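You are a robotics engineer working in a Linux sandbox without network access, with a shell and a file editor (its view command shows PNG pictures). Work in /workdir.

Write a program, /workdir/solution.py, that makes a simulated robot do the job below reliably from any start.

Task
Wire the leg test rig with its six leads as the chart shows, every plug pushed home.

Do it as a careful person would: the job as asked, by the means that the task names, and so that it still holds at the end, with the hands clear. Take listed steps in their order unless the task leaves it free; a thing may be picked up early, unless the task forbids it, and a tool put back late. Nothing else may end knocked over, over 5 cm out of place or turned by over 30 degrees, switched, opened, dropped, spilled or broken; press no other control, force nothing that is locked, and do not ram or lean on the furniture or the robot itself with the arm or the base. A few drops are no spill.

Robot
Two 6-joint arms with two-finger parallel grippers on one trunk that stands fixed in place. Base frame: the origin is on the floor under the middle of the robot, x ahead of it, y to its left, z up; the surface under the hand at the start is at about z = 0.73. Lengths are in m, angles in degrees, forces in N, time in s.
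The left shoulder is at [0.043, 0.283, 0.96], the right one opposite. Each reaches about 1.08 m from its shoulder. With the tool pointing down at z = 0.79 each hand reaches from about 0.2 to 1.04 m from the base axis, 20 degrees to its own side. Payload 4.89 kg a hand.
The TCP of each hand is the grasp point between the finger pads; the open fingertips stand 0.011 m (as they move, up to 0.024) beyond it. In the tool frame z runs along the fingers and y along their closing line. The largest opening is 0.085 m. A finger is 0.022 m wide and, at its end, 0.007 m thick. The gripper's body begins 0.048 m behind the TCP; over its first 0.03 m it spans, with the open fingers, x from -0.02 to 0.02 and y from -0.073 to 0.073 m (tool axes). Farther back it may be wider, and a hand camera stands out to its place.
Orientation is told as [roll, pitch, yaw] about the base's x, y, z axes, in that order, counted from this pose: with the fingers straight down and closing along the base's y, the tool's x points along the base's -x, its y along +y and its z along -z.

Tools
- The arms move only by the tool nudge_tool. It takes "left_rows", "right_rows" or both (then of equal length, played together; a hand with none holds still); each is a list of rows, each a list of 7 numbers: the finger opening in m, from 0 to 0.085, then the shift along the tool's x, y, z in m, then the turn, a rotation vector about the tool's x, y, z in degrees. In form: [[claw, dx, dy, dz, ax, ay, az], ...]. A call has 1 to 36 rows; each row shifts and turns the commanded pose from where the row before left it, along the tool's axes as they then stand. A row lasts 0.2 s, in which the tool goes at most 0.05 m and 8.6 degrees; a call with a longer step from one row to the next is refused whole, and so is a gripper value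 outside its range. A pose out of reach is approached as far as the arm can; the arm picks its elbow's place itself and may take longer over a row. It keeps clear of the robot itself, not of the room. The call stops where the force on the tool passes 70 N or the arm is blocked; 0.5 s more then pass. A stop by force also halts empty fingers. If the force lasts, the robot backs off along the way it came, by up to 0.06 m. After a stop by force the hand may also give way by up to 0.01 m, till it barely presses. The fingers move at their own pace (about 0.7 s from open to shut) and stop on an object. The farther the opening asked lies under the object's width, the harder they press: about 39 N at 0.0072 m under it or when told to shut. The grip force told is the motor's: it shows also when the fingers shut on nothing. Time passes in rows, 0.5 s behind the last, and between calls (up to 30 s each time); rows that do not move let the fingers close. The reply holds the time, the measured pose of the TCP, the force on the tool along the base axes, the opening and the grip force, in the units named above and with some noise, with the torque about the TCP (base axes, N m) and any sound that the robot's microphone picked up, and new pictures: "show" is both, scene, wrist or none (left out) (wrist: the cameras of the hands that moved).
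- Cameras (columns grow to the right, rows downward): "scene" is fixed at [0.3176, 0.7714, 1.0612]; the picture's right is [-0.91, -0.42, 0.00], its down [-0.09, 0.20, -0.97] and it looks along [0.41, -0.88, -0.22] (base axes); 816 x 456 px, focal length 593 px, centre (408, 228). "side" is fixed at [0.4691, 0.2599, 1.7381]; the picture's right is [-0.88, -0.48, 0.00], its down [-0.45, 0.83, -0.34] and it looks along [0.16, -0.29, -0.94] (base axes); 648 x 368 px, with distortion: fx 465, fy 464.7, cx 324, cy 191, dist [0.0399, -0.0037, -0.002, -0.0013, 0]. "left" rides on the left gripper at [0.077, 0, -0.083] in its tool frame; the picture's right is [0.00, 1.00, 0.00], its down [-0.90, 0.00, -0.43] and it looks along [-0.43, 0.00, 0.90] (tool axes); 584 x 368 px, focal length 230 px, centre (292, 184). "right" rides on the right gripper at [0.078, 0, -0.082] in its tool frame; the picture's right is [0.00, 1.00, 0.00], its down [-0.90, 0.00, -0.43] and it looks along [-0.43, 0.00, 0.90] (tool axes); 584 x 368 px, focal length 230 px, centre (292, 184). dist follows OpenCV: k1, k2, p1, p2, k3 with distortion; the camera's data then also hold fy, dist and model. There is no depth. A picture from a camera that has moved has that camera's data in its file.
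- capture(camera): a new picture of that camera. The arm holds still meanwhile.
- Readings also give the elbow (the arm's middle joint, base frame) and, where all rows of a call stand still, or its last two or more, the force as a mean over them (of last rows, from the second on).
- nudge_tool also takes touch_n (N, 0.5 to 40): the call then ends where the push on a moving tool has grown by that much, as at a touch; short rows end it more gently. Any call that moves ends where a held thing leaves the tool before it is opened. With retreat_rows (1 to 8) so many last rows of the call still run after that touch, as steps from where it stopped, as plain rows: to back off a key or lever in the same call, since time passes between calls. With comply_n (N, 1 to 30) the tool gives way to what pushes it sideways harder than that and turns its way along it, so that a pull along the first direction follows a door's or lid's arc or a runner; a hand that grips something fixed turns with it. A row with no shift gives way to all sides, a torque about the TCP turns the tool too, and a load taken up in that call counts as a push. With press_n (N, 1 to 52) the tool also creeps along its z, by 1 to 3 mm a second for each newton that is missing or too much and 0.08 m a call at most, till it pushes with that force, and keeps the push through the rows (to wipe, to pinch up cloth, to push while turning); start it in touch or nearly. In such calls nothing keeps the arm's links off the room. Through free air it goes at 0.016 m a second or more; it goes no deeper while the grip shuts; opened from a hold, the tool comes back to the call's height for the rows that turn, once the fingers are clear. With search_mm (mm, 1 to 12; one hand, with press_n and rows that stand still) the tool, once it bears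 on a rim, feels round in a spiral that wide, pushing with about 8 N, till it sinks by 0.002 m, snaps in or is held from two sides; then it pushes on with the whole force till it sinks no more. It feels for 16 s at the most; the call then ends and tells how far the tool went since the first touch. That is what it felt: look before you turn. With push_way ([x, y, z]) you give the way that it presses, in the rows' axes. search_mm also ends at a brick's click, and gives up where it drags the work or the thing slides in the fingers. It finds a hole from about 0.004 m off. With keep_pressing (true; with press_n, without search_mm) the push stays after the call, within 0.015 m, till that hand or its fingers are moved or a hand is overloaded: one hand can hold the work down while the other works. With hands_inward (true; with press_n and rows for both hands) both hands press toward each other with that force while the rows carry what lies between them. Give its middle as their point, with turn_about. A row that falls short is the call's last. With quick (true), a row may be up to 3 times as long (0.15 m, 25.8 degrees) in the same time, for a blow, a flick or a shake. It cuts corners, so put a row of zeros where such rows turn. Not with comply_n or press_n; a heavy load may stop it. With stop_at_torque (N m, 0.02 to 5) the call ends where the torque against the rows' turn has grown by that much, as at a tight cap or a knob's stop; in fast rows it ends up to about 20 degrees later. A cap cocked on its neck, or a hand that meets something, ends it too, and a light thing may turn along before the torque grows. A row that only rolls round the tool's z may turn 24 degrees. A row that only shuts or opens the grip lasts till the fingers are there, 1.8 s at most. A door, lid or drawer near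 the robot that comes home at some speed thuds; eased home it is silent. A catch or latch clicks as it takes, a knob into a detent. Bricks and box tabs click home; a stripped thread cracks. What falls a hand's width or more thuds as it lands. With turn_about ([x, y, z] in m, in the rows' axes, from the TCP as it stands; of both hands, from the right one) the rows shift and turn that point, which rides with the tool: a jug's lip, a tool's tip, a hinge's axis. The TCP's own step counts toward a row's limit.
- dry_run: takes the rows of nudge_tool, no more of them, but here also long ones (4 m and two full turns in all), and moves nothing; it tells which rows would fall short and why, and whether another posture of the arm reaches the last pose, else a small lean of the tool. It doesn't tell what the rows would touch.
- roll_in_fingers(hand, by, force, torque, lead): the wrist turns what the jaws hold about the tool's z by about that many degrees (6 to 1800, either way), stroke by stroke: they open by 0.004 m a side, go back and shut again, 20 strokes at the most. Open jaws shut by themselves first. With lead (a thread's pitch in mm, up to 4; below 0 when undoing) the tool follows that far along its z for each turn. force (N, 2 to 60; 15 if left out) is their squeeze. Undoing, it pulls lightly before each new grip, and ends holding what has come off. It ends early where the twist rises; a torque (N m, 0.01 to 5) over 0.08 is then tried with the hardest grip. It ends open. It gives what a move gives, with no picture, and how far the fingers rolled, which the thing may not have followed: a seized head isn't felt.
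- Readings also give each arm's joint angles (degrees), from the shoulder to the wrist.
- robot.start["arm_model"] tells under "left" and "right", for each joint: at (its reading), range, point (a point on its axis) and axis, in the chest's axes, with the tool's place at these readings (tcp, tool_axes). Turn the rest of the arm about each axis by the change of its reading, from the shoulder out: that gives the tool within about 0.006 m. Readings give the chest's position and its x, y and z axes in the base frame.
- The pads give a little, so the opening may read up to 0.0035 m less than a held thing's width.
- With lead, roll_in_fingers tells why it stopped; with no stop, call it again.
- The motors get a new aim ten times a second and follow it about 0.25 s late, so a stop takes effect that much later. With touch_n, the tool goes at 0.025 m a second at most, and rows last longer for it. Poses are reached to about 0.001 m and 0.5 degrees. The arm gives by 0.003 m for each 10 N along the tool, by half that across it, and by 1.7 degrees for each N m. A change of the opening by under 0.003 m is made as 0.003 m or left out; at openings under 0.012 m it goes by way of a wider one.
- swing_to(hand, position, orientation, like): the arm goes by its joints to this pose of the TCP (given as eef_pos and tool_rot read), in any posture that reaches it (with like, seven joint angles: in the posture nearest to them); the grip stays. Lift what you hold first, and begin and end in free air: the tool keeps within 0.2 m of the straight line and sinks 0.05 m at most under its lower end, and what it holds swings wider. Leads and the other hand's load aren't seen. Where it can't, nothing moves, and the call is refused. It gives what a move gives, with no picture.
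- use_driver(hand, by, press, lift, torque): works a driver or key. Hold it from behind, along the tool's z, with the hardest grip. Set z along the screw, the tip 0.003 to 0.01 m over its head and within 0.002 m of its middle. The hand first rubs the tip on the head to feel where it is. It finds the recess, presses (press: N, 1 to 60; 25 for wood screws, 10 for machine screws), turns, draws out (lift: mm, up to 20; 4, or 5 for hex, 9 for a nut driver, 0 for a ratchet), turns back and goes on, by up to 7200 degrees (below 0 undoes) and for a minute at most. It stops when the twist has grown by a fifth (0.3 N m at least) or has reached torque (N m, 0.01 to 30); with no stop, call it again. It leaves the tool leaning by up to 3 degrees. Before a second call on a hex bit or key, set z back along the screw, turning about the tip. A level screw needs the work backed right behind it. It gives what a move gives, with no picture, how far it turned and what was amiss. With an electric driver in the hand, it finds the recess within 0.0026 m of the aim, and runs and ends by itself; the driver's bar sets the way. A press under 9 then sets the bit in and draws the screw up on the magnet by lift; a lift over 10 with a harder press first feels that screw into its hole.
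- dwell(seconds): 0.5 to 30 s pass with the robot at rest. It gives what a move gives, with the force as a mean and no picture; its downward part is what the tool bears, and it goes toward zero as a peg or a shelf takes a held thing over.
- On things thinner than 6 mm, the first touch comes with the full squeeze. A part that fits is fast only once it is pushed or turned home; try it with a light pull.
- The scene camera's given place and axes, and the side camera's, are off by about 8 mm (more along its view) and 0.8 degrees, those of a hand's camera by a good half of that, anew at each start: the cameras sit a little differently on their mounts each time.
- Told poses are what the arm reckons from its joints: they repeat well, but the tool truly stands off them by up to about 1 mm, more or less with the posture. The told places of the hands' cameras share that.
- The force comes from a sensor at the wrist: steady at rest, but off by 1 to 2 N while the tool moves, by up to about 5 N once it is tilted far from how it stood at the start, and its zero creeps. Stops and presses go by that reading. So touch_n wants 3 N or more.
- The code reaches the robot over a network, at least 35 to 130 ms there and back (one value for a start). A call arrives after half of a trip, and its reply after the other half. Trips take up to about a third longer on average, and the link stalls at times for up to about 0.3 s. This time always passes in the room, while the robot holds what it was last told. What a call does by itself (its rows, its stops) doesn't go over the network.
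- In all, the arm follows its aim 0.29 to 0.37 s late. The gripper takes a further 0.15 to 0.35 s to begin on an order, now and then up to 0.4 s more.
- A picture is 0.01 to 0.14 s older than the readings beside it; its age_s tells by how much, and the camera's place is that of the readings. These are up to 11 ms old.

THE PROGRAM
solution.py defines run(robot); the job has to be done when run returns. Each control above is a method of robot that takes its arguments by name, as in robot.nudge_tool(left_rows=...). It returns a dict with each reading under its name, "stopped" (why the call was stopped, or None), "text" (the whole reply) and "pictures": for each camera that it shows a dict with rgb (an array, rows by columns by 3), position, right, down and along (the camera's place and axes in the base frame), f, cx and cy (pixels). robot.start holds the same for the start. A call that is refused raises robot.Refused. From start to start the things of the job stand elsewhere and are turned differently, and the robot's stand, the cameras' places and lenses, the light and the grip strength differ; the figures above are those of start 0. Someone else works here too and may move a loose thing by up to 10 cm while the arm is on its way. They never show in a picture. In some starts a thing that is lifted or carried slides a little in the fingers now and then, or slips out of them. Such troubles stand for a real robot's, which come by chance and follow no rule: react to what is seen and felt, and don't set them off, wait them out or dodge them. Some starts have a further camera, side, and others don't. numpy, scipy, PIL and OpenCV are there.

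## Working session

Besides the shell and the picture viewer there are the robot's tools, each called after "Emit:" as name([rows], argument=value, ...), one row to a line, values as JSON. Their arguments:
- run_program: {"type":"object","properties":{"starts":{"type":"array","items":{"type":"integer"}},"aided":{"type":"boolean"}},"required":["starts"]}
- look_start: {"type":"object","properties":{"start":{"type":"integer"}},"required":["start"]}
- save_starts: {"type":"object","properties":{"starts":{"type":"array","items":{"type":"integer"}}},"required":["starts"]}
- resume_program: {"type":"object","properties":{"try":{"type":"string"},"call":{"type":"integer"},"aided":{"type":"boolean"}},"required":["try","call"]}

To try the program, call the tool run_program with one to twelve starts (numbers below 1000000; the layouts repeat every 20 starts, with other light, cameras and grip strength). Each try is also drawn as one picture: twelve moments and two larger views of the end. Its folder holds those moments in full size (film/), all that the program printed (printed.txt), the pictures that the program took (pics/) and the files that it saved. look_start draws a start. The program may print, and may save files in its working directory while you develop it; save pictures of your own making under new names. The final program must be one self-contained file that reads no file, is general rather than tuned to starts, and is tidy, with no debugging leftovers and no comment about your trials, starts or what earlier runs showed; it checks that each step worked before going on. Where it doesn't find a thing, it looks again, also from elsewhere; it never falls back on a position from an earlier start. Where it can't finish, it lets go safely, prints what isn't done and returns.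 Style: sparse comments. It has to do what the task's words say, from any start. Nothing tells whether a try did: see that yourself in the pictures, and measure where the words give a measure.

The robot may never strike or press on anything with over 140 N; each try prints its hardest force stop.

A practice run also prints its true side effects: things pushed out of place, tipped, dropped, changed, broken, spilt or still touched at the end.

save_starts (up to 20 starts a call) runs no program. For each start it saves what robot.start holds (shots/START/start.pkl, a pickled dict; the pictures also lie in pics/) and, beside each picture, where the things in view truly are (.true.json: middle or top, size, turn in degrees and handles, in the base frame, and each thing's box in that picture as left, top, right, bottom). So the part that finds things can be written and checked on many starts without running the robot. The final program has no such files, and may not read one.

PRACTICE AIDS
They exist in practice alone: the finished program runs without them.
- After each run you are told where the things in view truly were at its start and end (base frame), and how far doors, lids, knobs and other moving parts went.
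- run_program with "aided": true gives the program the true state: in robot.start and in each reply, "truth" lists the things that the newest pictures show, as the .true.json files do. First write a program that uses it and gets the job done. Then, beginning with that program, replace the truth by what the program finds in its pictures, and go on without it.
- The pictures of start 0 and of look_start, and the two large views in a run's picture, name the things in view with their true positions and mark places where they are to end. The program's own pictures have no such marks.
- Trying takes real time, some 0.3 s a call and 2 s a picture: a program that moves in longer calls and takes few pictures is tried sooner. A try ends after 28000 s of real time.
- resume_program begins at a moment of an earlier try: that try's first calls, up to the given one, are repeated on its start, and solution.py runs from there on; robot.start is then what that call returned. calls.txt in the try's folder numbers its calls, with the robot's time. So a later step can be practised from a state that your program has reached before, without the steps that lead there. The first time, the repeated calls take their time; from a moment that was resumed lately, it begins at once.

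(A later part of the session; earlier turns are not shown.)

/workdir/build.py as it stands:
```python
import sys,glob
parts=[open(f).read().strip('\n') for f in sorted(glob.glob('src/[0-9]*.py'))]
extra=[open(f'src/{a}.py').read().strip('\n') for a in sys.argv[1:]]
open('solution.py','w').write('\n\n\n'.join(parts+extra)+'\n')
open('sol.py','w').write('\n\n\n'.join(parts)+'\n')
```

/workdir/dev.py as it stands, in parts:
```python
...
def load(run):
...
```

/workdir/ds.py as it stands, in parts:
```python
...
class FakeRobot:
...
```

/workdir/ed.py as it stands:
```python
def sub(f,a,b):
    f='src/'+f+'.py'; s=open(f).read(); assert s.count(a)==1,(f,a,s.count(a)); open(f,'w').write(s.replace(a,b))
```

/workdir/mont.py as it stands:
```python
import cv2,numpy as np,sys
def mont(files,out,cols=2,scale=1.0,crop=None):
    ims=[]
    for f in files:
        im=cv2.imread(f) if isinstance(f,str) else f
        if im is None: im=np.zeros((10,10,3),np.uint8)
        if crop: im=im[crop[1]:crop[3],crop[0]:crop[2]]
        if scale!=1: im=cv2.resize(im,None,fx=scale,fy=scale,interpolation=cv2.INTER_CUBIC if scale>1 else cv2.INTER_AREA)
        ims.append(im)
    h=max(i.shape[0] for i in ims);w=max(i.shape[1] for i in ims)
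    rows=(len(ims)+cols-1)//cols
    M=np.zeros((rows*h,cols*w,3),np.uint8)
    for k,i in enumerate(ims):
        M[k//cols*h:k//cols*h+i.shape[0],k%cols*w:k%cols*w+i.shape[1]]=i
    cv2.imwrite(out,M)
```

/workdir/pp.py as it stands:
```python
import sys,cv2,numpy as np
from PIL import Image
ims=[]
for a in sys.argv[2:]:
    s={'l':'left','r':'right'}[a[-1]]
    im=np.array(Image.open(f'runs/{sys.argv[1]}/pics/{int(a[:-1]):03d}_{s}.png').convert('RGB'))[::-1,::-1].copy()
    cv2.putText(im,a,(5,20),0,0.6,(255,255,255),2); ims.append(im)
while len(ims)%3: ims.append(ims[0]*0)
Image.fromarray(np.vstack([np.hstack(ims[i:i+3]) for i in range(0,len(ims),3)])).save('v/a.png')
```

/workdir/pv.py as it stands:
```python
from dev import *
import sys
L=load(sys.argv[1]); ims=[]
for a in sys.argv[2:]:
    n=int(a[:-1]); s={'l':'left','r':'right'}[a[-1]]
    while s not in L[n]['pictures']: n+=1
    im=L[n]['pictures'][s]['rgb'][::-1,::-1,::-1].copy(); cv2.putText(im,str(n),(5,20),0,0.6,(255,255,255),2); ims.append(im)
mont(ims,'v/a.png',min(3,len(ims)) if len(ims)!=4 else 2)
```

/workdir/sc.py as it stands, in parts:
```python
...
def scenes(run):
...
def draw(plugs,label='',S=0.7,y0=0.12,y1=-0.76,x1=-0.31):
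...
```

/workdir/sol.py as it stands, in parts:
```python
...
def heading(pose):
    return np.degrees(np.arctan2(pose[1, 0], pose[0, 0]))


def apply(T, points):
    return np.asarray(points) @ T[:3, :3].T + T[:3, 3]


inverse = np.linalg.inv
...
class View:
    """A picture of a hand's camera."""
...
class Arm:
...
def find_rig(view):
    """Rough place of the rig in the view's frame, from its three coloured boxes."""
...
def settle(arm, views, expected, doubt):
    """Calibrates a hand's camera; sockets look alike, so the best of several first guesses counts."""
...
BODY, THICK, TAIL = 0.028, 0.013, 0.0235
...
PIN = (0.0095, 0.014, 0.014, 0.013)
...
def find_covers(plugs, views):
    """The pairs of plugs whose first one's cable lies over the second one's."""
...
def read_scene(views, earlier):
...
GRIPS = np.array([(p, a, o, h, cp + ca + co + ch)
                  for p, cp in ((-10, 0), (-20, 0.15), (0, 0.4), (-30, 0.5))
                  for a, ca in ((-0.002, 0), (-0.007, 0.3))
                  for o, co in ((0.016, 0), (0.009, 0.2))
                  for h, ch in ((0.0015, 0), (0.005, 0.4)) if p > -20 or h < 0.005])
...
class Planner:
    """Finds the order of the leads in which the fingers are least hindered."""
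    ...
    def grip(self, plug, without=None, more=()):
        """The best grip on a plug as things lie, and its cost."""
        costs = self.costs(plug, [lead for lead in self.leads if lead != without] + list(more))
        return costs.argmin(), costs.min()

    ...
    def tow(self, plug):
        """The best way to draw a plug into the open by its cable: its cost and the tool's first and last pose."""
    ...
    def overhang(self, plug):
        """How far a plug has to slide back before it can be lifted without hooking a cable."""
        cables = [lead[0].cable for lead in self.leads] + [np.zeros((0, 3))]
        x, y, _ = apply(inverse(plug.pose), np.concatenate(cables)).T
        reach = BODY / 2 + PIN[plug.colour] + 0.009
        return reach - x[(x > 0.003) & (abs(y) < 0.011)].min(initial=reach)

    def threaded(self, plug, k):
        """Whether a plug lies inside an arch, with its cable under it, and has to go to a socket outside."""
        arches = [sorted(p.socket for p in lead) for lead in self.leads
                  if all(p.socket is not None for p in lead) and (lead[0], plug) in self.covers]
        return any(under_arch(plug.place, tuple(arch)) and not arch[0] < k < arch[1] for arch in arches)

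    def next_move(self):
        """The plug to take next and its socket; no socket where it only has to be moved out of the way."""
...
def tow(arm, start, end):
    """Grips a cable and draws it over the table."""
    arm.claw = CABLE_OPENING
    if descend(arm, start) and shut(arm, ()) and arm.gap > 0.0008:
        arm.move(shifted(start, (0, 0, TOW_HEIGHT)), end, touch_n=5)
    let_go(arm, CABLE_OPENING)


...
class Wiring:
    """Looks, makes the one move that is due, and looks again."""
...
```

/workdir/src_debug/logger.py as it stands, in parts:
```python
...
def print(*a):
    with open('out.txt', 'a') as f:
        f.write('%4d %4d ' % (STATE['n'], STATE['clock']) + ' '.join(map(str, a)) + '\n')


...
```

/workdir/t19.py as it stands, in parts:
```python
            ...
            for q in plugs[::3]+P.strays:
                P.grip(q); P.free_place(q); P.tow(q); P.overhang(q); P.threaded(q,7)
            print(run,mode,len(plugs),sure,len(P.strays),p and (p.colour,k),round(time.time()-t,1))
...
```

View /workdir/v/a.png

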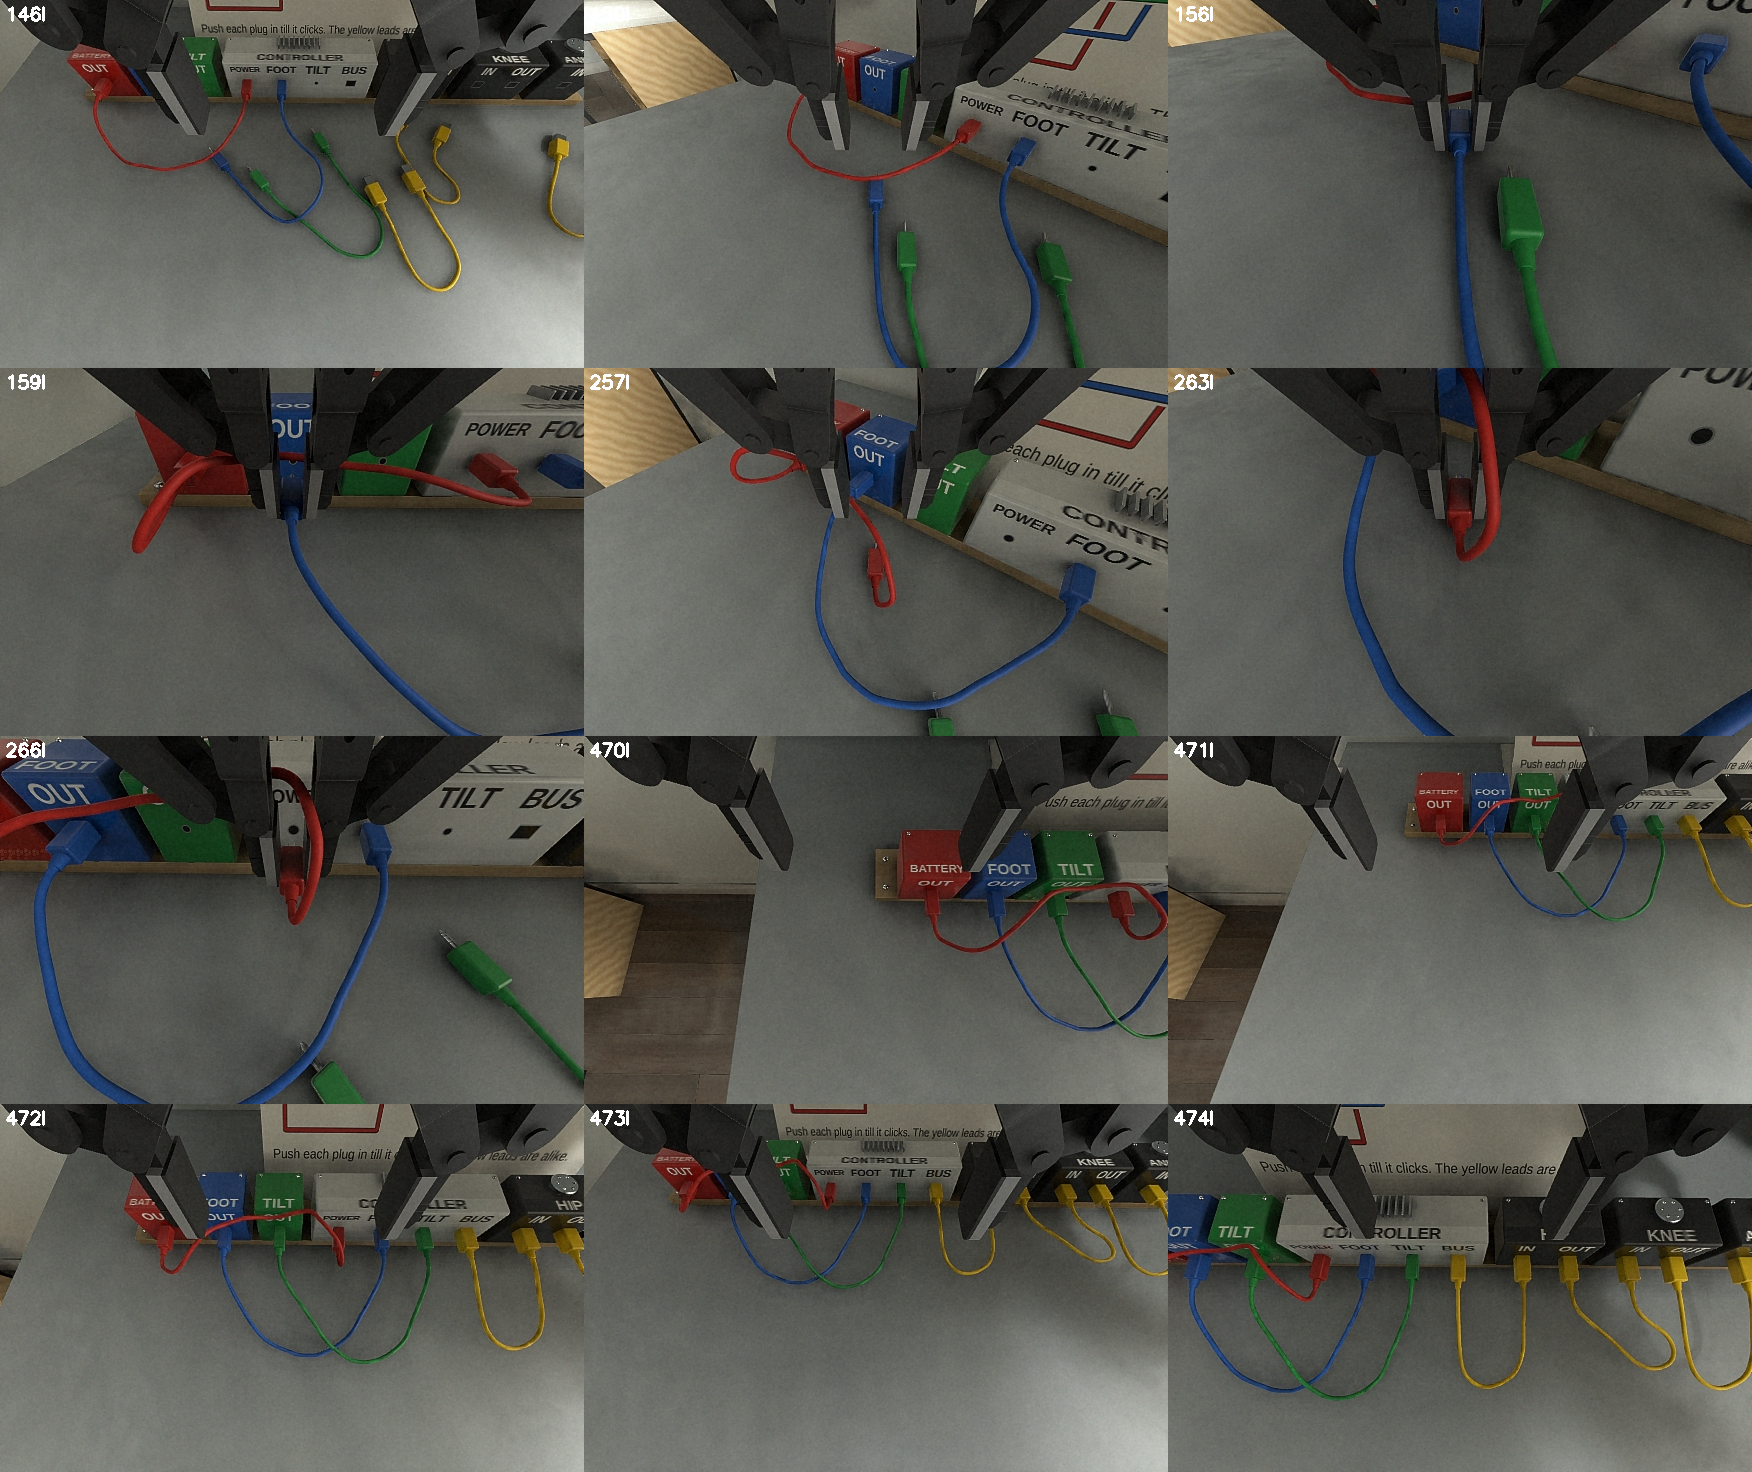

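```bash
cd /workdir; cat runs/022_start140/pics/156_left.json; echo; cat sc.py dev.py src/logger.py; cat summ.py
```

```text
{"position": [0.6134, 0.0545, 0.8089], "right": [-0.6548, 0.7557, -0.0026], "down": [0.5288, 0.4606, 0.713], "along": [0.5401, 0.4655, -0.7012], "f": 230.0, "cx": 292.0, "cy": 184.0, "age_s": 0.044}
from ds import *
import sys
PAL=[(60,60,240),(240,130,40),(60,200,40),(20,210,240)]
def scenes(run):
    if not run.startswith('runs/'): run=glob.glob('runs/'+run)[0]
    out=[]
    with open(run+'/scenes.pkl','rb') as f:
        while True:
            try: d=pickle.load(f)
            except EOFError: break
            ps=[]
            for q in d['plugs']:
                p=Plug(q['colour'],q['pose']); p.__dict__.update(q); ps.append(p)
            for p in ps: p.mate=None if p.mate is None else ps[p.mate]
            d['plugs']=ps; out.append(d)
    return out
def draw(plugs,label='',S=0.7,y0=0.12,y1=-0.76,x1=-0.31):
    im=np.zeros((int(-x1*1000*S)+6,int((y0-y1)*1000*S),3),np.uint8)
    def px(p): p=np.asarray(p); return np.int32(np.stack([(y0-p[...,1])*1000*S,-p[...,0]*1000*S+5],-1)*8)
    for k in range(12): cv2.circle(im,tuple(px(SOCKETS[k]).tolist()),20,PAL[SOCKET_COLOUR[k]],-1,shift=3)
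    segs=[]
    for p in plugs:
        col=PAL[p.colour]; w=WIDE[p.colour]/2
        poly=px(apply(p.pose,[(-TAIL,0,0),(-.014,-.004,0),(-.014,-w,0),(.014,-w,0),(.014,-.002,0),(.014+PIN[p.colour],0,0),(.014,.002,0),(.014,w,0),(-.014,w,0),(-.014,.004,0)]))
        segs.append((p.place[2],'p',poly,col,p.socket is not None))
        for a,b in zip(p.cable[:-1],p.cable[1:]): segs.append((a[2],'c',px([a,b]),col,a[2]>0.015))
    for z,kind,poly,col,hi in sorted(segs,key=lambda s:s[0]):
        if kind=='p':
            cv2.fillPoly(im,[poly],col if hi else tuple(c*0.6 for c in col),cv2.LINE_AA,3)
        else: cv2.polylines(im,[poly],False,col if hi else tuple(c*0.6 for c in col),2 if hi else 1,cv2.LINE_AA,3)
    cv2.putText(im,label,(3,im.shape[0]-6),0,0.5,(255,255,255),1); im[-1]=90; im[:,-1]=90
    return im
def views_at(L,d,calls=None):
    arms={s:Arm(FakeRobot(L[0]),s) for s in ('left','right')}
    for s,a in arms.items(): a.rig,a.mount=d['cal'][s]
    vs=[]
    for i in calls if calls is not None else range(d['n']-d['count']+1,d['n']+1):
        for s,a in arms.items():
            if s in L[i]['pictures']: a.read(L[i]); vs.append(View(a,L[i]['pictures'][s]))
    return vs
if __name__=='__main__':
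    S=scenes(sys.argv[1]); kw={}
    for a in sys.argv[2:]:
        if a=='L': kw=dict(y1=-0.42)
        elif a=='R': kw=dict(y0=-0.25)
        else: lo,hi=map(int,a.split('-')); S=[d for d in S if lo<=d['n']<=hi]
    mont([draw(d['plugs'],str(d['n'])+('' if d['sure'] else '?'),**kw) for d in S],'v/a.png',4 if kw else 3)
import pickle,cv2,numpy as np,glob,json
from scipy.spatial.transform import Rotation as Rot
from mont import mont
np.set_printoptions(precision=4,suppress=True,linewidth=160)
def load(run):
    if not run.startswith('runs/'): run=glob.glob('runs/'+run+'*')[0]
    L=[]
    with open(run+'/log.pkl','rb') as f:
        while True:
            try: d=pickle.load(f)
            except EOFError: break
            for c,p in d.get('pictures',{}).items():
                if 'png' in p: p['rgb']=cv2.imdecode(p.pop('png'),1)[...,::-1].copy()
            L.append(d)
    return L
def proj(p,X):
    d=np.asarray(X)-p['position']; z=d@p['along']
    return np.stack([p['cx']+p['f']*(d@p['right'])/z,p['cy']+p['f']*(d@p['down'])/z],-1)
import pickle, time, traceback, builtins


class Logged:
    def __init__(self, robot):
        self.robot, self.start, self.Refused, self.n = robot, robot.start, robot.Refused, 0
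        self.keep('start', {}, robot.start)

    def keep(self, name, args, r):
        d = {k: v for k, v in r.items() if k not in ('pictures', 'arm_model')}
        d.update(call=name, args=args, n=self.n, pictures={})
        STATE.update(n=self.n, clock=r.get('clock'))
        if r.get('heard') and r['heard'] not in ('snap', ['snap']):
            print('  HEARD', r['heard'])
        for c, p in r.get('pictures', {}).items():
            q = dict(p)
            q['png'] = cv2.imencode('.png', q.pop('rgb')[..., ::-1])[1]
            d['pictures'][c] = q
        with open('log.pkl', 'ab') as f:
            pickle.dump(d, f)

    def __getattr__(self, name):
        def call(**args):
            r = getattr(self.robot, name)(**args)
            self.n += 1
            self.keep(name, args, r)
            return r
        return call


STATE = {}


def print(*a):
    with open('out.txt', 'a') as f:
        f.write('%4d %4d ' % (STATE['n'], STATE['clock']) + ' '.join(map(str, a)) + '\n')


_run, _read_scene = run, read_scene


def read_scene(views, earlier):
    plugs, sure = _read_scene(views, earlier)
    with open('scenes.pkl', 'ab') as f:
        pickle.dump(dict(n=STATE['n'], count=len(views) // 2, sure=sure, cal={v.arm.side: (v.arm.rig, v.arm.mount) for v in views},
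                         plugs=[dict(vars(p), mate=plugs.index(p.mate) if p.mate else None) for p in plugs]), f)
    if not sure:
        print('UNSURE', [sum(p.colour == c for p in plugs) for c in range(4)], [round(getattr(p, 'trace', 0)) for p in plugs])
    return plugs, sure


def run(robot):
    np.set_printoptions(suppress=True, legacy='1.25')
    try:
        _run(Logged(robot))
    except Exception:
        print(traceback.format_exc())
        raise
import sys,glob,re
for d in sorted(glob.glob('runs/'+sys.argv[1]+'*'),key=lambda s:int(s.split('start')[1])):
    L=open(d+'/out.txt').read().splitlines()
    last=[l for l in L if ' scene ' in l][-1]
    depths=[float(x) for x in re.findall(r'\(\d+, (-?[\d.]+)\)',last)] or [0]
    print('==',d,'moves',sum(' MOVE ' in l or ' MEND ' in l for l in L),'seated',len(depths),'depth',min(depths),max(depths),'clicks',sum(l.endswith('click 1') for l in L), 'stage2+',sum('push2' in l for l in L)-12,'slides',sum(' slide ' in l for l in L))
    for l in L:
        w=l.split()
        if len(w)<4: print('  ',l); continue
        bad=(w[2] not in('scene','MOVE','hover','down','gap','held','carry','slid','socket','ready','push1','push2','hooked','click','slide')
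          or w[2]=='MOVE' and ('-> None' in l or float(re.search(r'\] ([\d.]+) \[',l.split('->')[1]).group(1))>2)
          or w[2]=='hover' and (float(w[3])<0.55 or max(abs(float(x)) for x in re.findall(r'-?\d+\.\d*',l.split('[')[1]))>2.5)
          or w[2] in('down','push1','push2') and w[3]=='True' or w[2]=='carry' and w[3]!='None'
          or w[2]=='gap' and not(.012<float(w[3])<.017) or w[2]=='held' and float(w[3])<0.45
          or w[2]=='slid' and (float(w[3])<0.4 or float(w[4])>2.8) or w[2]=='socket' and float(w[3])<0.75
          or w[2]=='hooked' and float(w[3])>0.03 or w[2]=='click' and w[3]!='1' or w[2]=='slide' and w[4]=='True'
          or w[2]=='scene' and w[3]!='12')
        if bad: print('  ',re.sub(r' +',' ',l.replace('the force on the tool changed by as much as was asked; the commanded pose now lies on the row\'s line, as far along as the tool got','touch'))[:int(sys.argv[2]) if len(sys.argv)>2 else 130])
```

Emit:
save_starts(starts=[140])

```text
shots/140: start.pkl, pics/000_scene.true.json, pics/000_right.true.json, pics/000_left.true.json, pics/000_side.true.json
```

```bash
cd /workdir && cat ds.py | head -50
```

```text
from dev import *
import sol, importlib
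from sol import *
RUNS={int(r.split('start')[1]):r for r in glob.glob('runs/00[678]_start*')}
class FakeRobot:
    def __init__(s,start): s.start=start
def dataset(n,which=range(-4,0)):
    L=load(RUNS[n]); cal=pickle.load(open(RUNS[n]+'/cal.pkl','rb'))
    arms={s:Arm(FakeRobot(L[0]),s) for s in ('left','right')}
    for s,a in arms.items(): a.rig,a.mount=cal[s]
    views=[]
    for i in which:
        for s,a in arms.items():
            if s in L[i]['pictures']:
                a.read(L[i]); views.append(View(a,L[i]['pictures'][s]))
    truth={}
    for d in L:
        for t in d.get('truth',[]): truth[t['name']]=t
    return arms,views,truth,L
```

```bash
cd /workdir && cat > t31.py <<'E'
# offline replay of a clean run from its pics
from sc import *
from PIL import Image
st=pickle.load(open('shots/140/start.pkl','rb'))
RUN='runs/022_start140'
arms={s:Arm(FakeRobot(st),s) for s in ('left','right')}
def told(p):
    T=np.eye(4); T[:3]=np.stack([p[k] for k in ('right','down','along','position')],1); return T
seatc={s:inverse(arms[s].measured)@told(st['pictures'][s]) for s in arms}
def view(n,s,gap=0.085):
    p=json.load(open(f'{RUN}/pics/{n:03d}_{s}.json')); p['rgb']=np.array(Image.open(f'{RUN}/pics/{n:03d}_{s}.png').convert('RGB'))
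    a=arms[s]; a.measured=told(p)@inverse(seatc[s]); a.gap=gap
    return View(a,p)
def views(ns): return [view(n,s) for n in ns for s in arms]
L,R=arms.values()
L.rig=R.rig=L.rig@find_rig(view(1,'left'))
vs=views([2,4,5,6,8,9,10]); rough=L.rig
print(settle(L,vs[::2],rough,0.015),settle(R,vs[1::2],L.rig,0.002))
SURV=[[12,14,15,16,18],[34,36,37,38,40],[61,63,64,65,66],[88,89,90,92,93],[114,116,117,118,119],[128,130,131,132,133],[142,143,145,146,147],[166,167,168,170,171]]
if __name__=='__main__':
    plugs=[]; out=[]; ims=[]
    for ns in SURV:
        vs=views(ns); plugs,sure=read_scene(vs,plugs); cov=find_covers(plugs,vs); P=Planner(plugs,cov,[]); p,k=P.next_move()
        g,c=P.grip(p)
        print(ns[0],sure,p.colour,p.place,round(heading(p.pose)),k,GRIPS[g],round(c,2),'overhang',P.overhang(p),'threaded',k is not None and P.threaded(p,k),'tow',P.tow(p)[0])
        out.append((plugs,cov)); ims.append(draw(plugs,str(ns[0]),y1=-0.42))
    mont(ims,'v/a.png',4)
    pickle.dump(out,open('v/t31.pkl','wb'))
E
python3 t31.py
```

```text
True True
12 True 2 [-0.0269 -0.2337  0.0063] -3 None [-10.      -0.002    0.016    0.0015   0.    ] 0.0 overhang 0.0 threaded False tow 9.018825213427062
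34 True 0 [-0.0852  0.0301  0.0066] 28 0 [-10.      -0.002    0.016    0.0015   0.    ] 0.1 overhang 0.0 threaded False tow 0.5916271152747099
61 True 0 [-0.0358 -0.0611  0.0063] 26 3 [-10.      -0.002    0.016    0.0015   0.    ] 0.12 overhang 0.0 threaded False tow 5.463359063756366
88 True 3 [-0.0868 -0.6514  0.0066] -28 10 [-10.      -0.002    0.016    0.0015   0.    ] 0.1 overhang 0.0 threaded False tow 1.6069787075628592
114 True 1 [-0.0999 -0.1682  0.0059] 26 1 [-10.      -0.002    0.016    0.0015   0.    ] 6.34 overhang 0.0 threaded False tow 2.75735553001629
128 True 1 [-0.1059 -0.1684  0.0066] 38 1 [-30.      -0.007    0.016    0.0015   0.8   ] 3.01 overhang 0.0 threaded False tow 3.628596463910026
142 True 1 [-0.1106 -0.171   0.0065] 41 1 [-20.      -0.007    0.016    0.0015   0.45  ] 1.47 overhang 0.0 threaded False tow 4.617163667225686
166 True 0 [-0.0694 -0.0712  0.0069] 58 3 [-10.      -0.002    0.016    0.0015   0.    ] 12.92 overhang 0.0 threaded False tow 10.477889942132695
```

View /workdir/v/a.png

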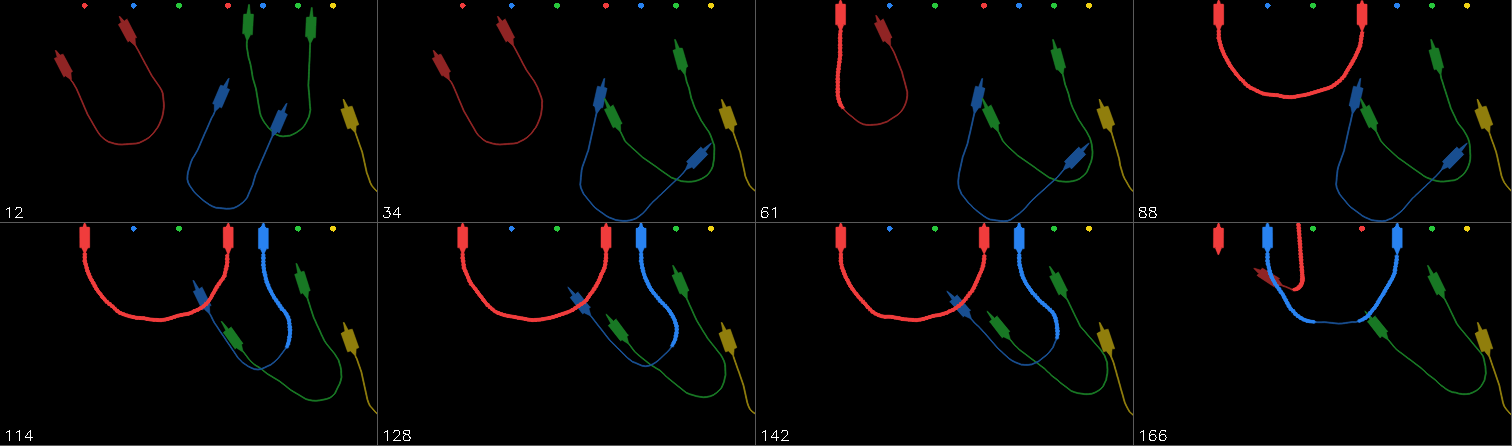

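```bash
cd /workdir && cp -r src src_021 && python3 - <<'E'
from ed import sub
sub('60_plan', '''    def overhang(self, plug):
        """How far a plug has to slide back before it can be lifted without hooking a cable."""
        cables = [lead[0].cable for lead in self.leads] + [np.zeros((0, 3))]
        x, y, _ = apply(inverse(plug.pose), np.concatenate(cables)).T
        reach = BODY / 2 + PIN[plug.colour] + 0.009
        return reach - x[(x > 0.003) & (abs(y) < 0.011)].min(initial=reach)
''','''    def overhang(self, plug, grip):
        """How far a plug has to slide back before it can be lifted without hooking a cable."""
        cables = np.concatenate([lead[0].cable for lead in self.leads] + [np.zeros((0, 3))])
        x, y, _ = apply(inverse(plug.pose), cables).T
        before_fingers = apply(inverse(self.hands[plug][grip]), cables)[:, 0] < 0
        reach = BODY / 2 + PIN[plug.colour] + 0.009
        return reach - x[before_fingers & (abs(y) < 0.011)].min(initial=reach)
''')
sub('70_hand' if False else '80_run','planner.overhang(plug)','planner.overhang(plug, grip)')
E
python3 build.py && sed -i 's/P.overhang(q)/P.overhang(q,0)/' t19.py && cat > t32.py <<'E'
from sc import *
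def old(P,plug):
    cables = [lead[0].cable for lead in P.leads] + [np.zeros((0, 3))]
    x, y, _ = apply(inverse(plug.pose), np.concatenate(cables)).T
    reach = BODY / 2 + PIN[plug.colour] + 0.009
    return reach - x[(x > 0.003) & (abs(y) < 0.011)].min(initial=reach)
n=0; ims=[]
sets=[('140',i,pl) for i,(pl,_) in enumerate(pickle.load(open('v/t31.pkl','rb')))]
for r in sorted(glob.glob('runs/01[2-9]_*/scenes.pkl')+glob.glob('runs/020_*/scenes.pkl')):
    sets+=[(r.split('/')[1],d['n'],d['plugs']) for d in scenes(r[:-11])]
for name,i,plugs in sets:
    P=Planner(plugs,set(),[])
    for p in plugs:
        if p.socket is None:
            g,c=P.grip(p)
            if c<4:
                n+=1; a,b=old(P,p),P.overhang(p,g)
                if abs(a-b)>0.007:
                    print(name,i,p.colour,p.place,GRIPS[g][:2],round(c,1),round(a,3),round(b,3))
print(n)
E
timeout 570 python3 t32.py | tail -40
```

```text
140 5 1 [-0.1059 -0.1684  0.0066] [-30.     -0.007] 3.0 0.0 0.04
140 5 3 [-0.1417 -0.4327  0.0058] [-10.     -0.002] 0.4 0.009 0.034
140 6 1 [-0.1106 -0.171   0.0065] [-20.     -0.007] 1.5 0.0 0.036
012_start46 70 1 [-0.1502 -0.1881  0.007 ] [-10.     -0.007] 3.1 0.03 0.04
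012_start55 51 3 [-0.151  -0.4348  0.006 ] [-10.     -0.002] 0.4 0.0 0.037
013_start60 13 3 [-0.1418 -0.4322  0.0066] [-10.     -0.002] 0.4 0.023 0.033
013_start60 203 3 [-0.142  -0.4324  0.0068] [-10.     -0.002] 0.4 0.023 0.033
015_start60 201 3 [-0.125  -0.6268  0.0078] [-30.     -0.007] 2.5 0.0 0.046
015_start66 86 3 [-0.1693 -0.4614  0.0075] [-10.     -0.007] 0.9 0.032 0.041
015_start66 524 3 [-0.129  -0.5415  0.0086] [-10.     -0.002] 3.1 0.0 0.036
015_start66 536 3 [-0.1114 -0.5532  0.0095] [-10.     -0.002] 0.8 0.0 0.036
015_start66 575 3 [-0.0844 -0.5546  0.0102] [-10.     -0.002] 0.3 0.0 0.035
015_start70 595 3 [-0.1552 -0.5261  0.0065] [-10.     -0.007] 1.9 0.0 0.043
016_start70 99 1 [-0.1335 -0.1776  0.0109] [-10.     -0.002] 0.9 0.0 0.037
017_start100 13 3 [-0.1421 -0.4319  0.0065] [-10.     -0.002] 0.4 0.0 0.037
017_start100 72 3 [-0.1418 -0.432   0.0061] [-10.     -0.002] 0.4 0.0 0.034
017_start100 148 1 [-0.1076 -0.1659  0.0061] [-30.     -0.007] 2.8 0.0 0.041
017_start100 158 1 [-0.1075 -0.1661  0.0061] [-30.     -0.007] 3.3 0.0 0.04
017_start100 168 1 [-0.1076 -0.166   0.0064] [-30.     -0.007] 3.2 0.0 0.041
017_start100 180 2 [-0.1494 -0.2354  0.0072] [-10.     -0.002] 0.7 0.0 0.035
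020_start120 106 1 [-0.1077 -0.1666  0.0065] [-30.     -0.007] 3.8 0.0 0.041
020_start120 140 3 [-0.1419 -0.432   0.0067] [-10.     -0.002] 0.5 0.0 0.034
7282
```

Emit:
resume_program(try="022_start140", call=118)

```text
start 140: the program ran to its end; ended at 380 s after 22 calls; force stops 0; side effects: none; picture: runs/024_start140/film.png
truly, at the start (base frame, m): power lead middle [0.664, 0.24, 0.733]; power plug middle [0.724, 0.331, 0.736], turned -62.0 degrees; power plug middle [0.773, 0.239, 0.736], turned -62.0 degrees; sensor lead middle [0.575, 0.101, 0.733]; sensor plug middle [0.682, 0.104, 0.736], turned -113.0 degrees; sensor plug middle [0.647, 0.021, 0.737], turned -113.0 degrees; sensor lead middle [0.685, 0.018, 0.733]; sensor plug middle [0.785, 0.066, 0.736], turned -93.0 degrees; sensor plug middle [0.781, -0.023, 0.736], turned -93.0 degrees; bus lead middle [0.585, -0.13, 0.733]; bus plug middle [0.652, -0.078, 0.736], turned -71.0 degrees; bus plug middle [0.67, -0.131, 0.736], turned -71.0 degrees; bus lead middle [0.687, -0.157, 0.733]; bus plug middle [0.775, -0.143, 0.736], turned -122.0 degrees; bus plug middle [0.746, -0.191, 0.736], turned -122.0 degrees; bus lead middle [0.641, -0.338, 0.733]
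truly, at the end (base frame, m): power lead middle [0.714, 0.197, 0.758]; power plug middle [0.796, 0.3, 0.772], turned -90.0 degrees; power plug middle [0.796, 0.095, 0.772], turned -90.0 degrees; sensor lead middle [0.673, 0.038, 0.747]; sensor plug middle [0.701, 0.131, 0.736], turned -49.0 degrees; sensor plug middle [0.798, 0.045, 0.772], turned -90.0 degrees; sensor lead middle [0.625, -0.028, 0.733]; sensor plug middle [0.671, 0.074, 0.736], turned -52.0 degrees; sensor plug middle [0.733, -0.01, 0.736], turned -64.0 degrees; bus lead middle [0.585, -0.13, 0.733]; bus plug middle [0.652, -0.078, 0.736], turned -71.0 degrees; bus plug middle [0.67, -0.131, 0.736], turned -71.0 degrees; bus lead middle [0.687, -0.157, 0.733]; bus plug middle [0.775, -0.143, 0.736], turned -122.0 degrees; bus plug middle [0.746, -0.191, 0.736], turned -122.0 degrees; bus lead middle [0.641, -0.338, 0.733]
Not done: the rig and its sockets were not found; no lead is wired.
```

```bash
cd /workdir && python3 - <<'E'
from t31 import *
open('src/preset.py','w').write(f'''CAL = {[(a.rig.tolist(), a.mount.tolist()) for a in (L,R)]}


def locate_rig(arms):
    return True


def calibrate(arms):
    for arm, (rig, mount) in zip(arms, CAL):
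        arm.rig, arm.mount = np.array(rig), np.array(mount)
    return True


_init = Wiring.__init__


def init(self, arms):
    _init(self, arms)
    self.pushes.update([0, 3, 4])


Wiring.__init__ = init
MOST_MOVES = 3
''')
E
python3 build.py logger preset
```

```text
True True
```

Emit:
resume_program(try="022_start140", call=118)

```text
start 140: the program ran to its end; ended at 490 s after 70 calls; force stops 0; side effects: none; picture: runs/025_start140/film.png
truly, at the start (base frame, m): power lead middle [0.664, 0.24, 0.733]; power plug middle [0.724, 0.331, 0.736], turned -62.0 degrees; power plug middle [0.773, 0.239, 0.736], turned -62.0 degrees; sensor lead middle [0.575, 0.101, 0.733]; sensor plug middle [0.682, 0.104, 0.736], turned -113.0 degrees; sensor plug middle [0.647, 0.021, 0.737], turned -113.0 degrees; sensor lead middle [0.685, 0.018, 0.733]; sensor plug middle [0.785, 0.066, 0.736], turned -93.0 degrees; sensor plug middle [0.781, -0.023, 0.736], turned -93.0 degrees; bus lead middle [0.585, -0.13, 0.733]; bus plug middle [0.652, -0.078, 0.736], turned -71.0 degrees; bus plug middle [0.67, -0.131, 0.736], turned -71.0 degrees; bus lead middle [0.687, -0.157, 0.733]; bus plug middle [0.775, -0.143, 0.736], turned -122.0 degrees; bus plug middle [0.746, -0.191, 0.736], turned -122.0 degrees; bus lead middle [0.641, -0.338, 0.733]
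truly, at the end (base frame, m): power lead middle [0.714, 0.197, 0.757]; power plug middle [0.796, 0.3, 0.772], turned -90.0 degrees; power plug middle [0.796, 0.095, 0.772], turned -90.0 degrees; sensor lead middle [0.711, 0.138, 0.758]; sensor plug middle [0.798, 0.23, 0.772], turned -90.0 degrees; sensor plug middle [0.798, 0.045, 0.772], turned -90.0 degrees; sensor lead middle [0.623, -0.03, 0.733]; sensor plug middle [0.668, 0.069, 0.736], turned -55.0 degrees; sensor plug middle [0.733, -0.01, 0.736], turned -64.0 degrees; bus lead middle [0.585, -0.13, 0.733]; bus plug middle [0.652, -0.078, 0.736], turned -71.0 degrees; bus plug middle [0.67, -0.131, 0.736], turned -71.0 degrees; bus lead middle [0.687, -0.157, 0.733]; bus plug middle [0.775, -0.143, 0.736], turned -122.0 degrees; bus plug middle [0.746, -0.191, 0.736], turned -122.0 degrees; bus lead middle [0.719, -0.327, 0.764]
```

```bash
cd /workdir && cat runs/025_start140/out.txt; python3 - <<'E'
from dev import *
L=load('025_start140')
for d in L[5:30]:
    print(d['n'],round(d['clock'],1),list(d['pictures']),np.array(d['left_eef_pos']),d['left_finger_gap'],np.array(d['left_wrist_force']),d.get('stopped') and 'STOP',d.get('heard'))
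E
python3 pv.py 025_start140 3l 7l 13l 16l 25l 47l
```

```text
  70  490 Not done: the green lead from TILT OUT to TILT.
  70  490 Not done: the yellow lead from BUS to HIP IN.
  70  490 Not done: the yellow lead from HIP OUT to KNEE IN.
5 321.6 ['right', 'left'] [ 0.7748 -0.0557  0.914 ] 0.0851 [ 0.1  0.1 -0.8] None None
6 331.3 [] [0.7098 0.1506 0.8997] 0.0851 [-0.4  0.3 -0.3] None None
7 333.5 ['left'] [0.665  0.0999 0.8451] 0.0285 [ 0.4  0.5 -0.2] None None
8 334.8 [] [0.6806 0.1133 0.7876] 0.0285 [0.1 0.8 0.4] None None
9 336.8 [] [0.6887 0.1203 0.7576] 0.0285 [0.  0.5 0. ] None None
10 337.8 [] [0.6888 0.1203 0.7575] 0.0144 [0.  0.5 0.1] None None
11 339.3 [] [0.6888 0.1203 0.7576] 0.0129 [0.  0.7 0.4] None None
12 340.5 [] [0.6888 0.1203 0.7576] 0.0129 [0.2 0.8 0.4] None None
13 341.6 ['left'] [0.6888 0.1203 0.7576] 0.0129 [0.2 0.8 0.2] None None
14 343.7 [] [0.6617 0.0966 0.7583] 0.0129 [0.5 1.4 0.3] None None
15 354.9 [] [0.7459 0.2307 0.793 ] 0.0129 [ 0.6  0.6 -0.2] None None
16 356.0 ['left'] [0.746  0.2307 0.7932] 0.0129 [0.9 0.7 0. ] None None
17 356.9 [] [0.7634 0.2307 0.7934] 0.0129 [ 0.5  0.5 -0.4] None None
18 359.8 [] [0.7766 0.2304 0.7932] 0.0129 [-7.9  0.7 -0.2] None None
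19 361.8 [] [0.7822 0.2307 0.7933] 0.0129 [-9.3  0.3  0.9] None snap
20 362.7 [] [0.7823 0.2306 0.7933] 0.0129 [-4.   1.9  0.3] None None
21 364.3 [] [0.7822 0.2307 0.7933] 0.0289 [ 0.4  0.5 -0.3] None None
22 365.4 [] [0.765  0.2307 0.8439] 0.0289 [ 0.9  0.3 -0.6] None None
23 369.0 ['right', 'left'] [0.7802 0.3608 0.9137] 0.0851 [-0.6  0.1  0.1] None None
24 371.2 ['right', 'left'] [0.6105 0.2706 0.9287] 0.0851 [-0.5  0.6  0.2] None None
25 373.4 ['right', 'left'] [0.7205 0.151  0.9192] 0.0851 [-0.3  0.8 -0.4] None None
26 375.6 ['right', 'left'] [0.6108 0.0307 0.9295] 0.0851 [-0.7  0.4  0.1] None None
27 377.5 ['right', 'left'] [ 0.7748 -0.0562  0.9153] 0.0851 [-0.5  0.4  0.2] None None
28 388.8 [] [0.608  0.4202 0.9501] 0.0851 [ 0.   0.2 -0.2] None None
29 390.7 ['right'] [0.6084 0.4194 0.9498] 0.0851 [-0.1  0.3 -0.4] None None
```

View /workdir/v/a.png

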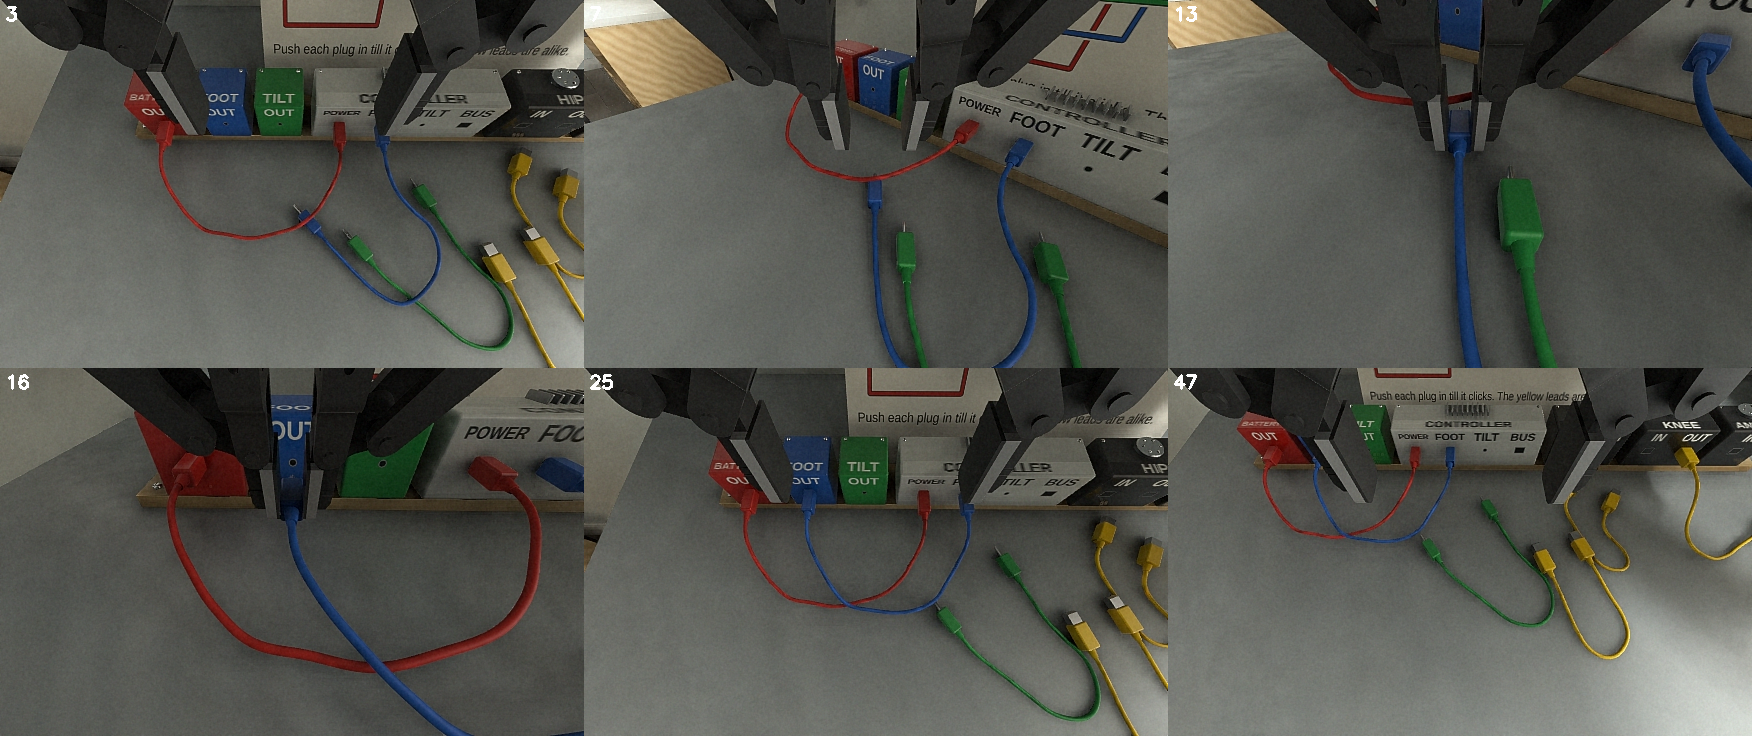

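```bash
cd /workdir && python3 build.py && python3 -c "import solution" && grep -c "pickle\|CAL = " solution.py; diff keep/solution_v9_clean.py solution.py; cp solution.py keep/solution_v10_clean.py
```

```text
0
1031c1031
<     def overhang(self, plug):
---
>     def overhang(self, plug, grip):
1033,1034c1033,1035
<         cables = [lead[0].cable for lead in self.leads] + [np.zeros((0, 3))]
<         x, y, _ = apply(inverse(plug.pose), np.concatenate(cables)).T
---
>         cables = np.concatenate([lead[0].cable for lead in self.leads] + [np.zeros((0, 3))])
>         x, y, _ = apply(inverse(plug.pose), cables).T
>         before_fingers = apply(inverse(self.hands[plug][grip]), cables)[:, 0] < 0
1036c1037
<         return reach - x[(x > 0.003) & (abs(y) < 0.011)].min(initial=reach)
---
>         return reach - x[before_fingers & (abs(y) < 0.011)].min(initial=reach)
1319c1320
<             hold.slide_back(planner.overhang(plug))
---
>             hold.slide_back(planner.overhang(plug, grip))
```

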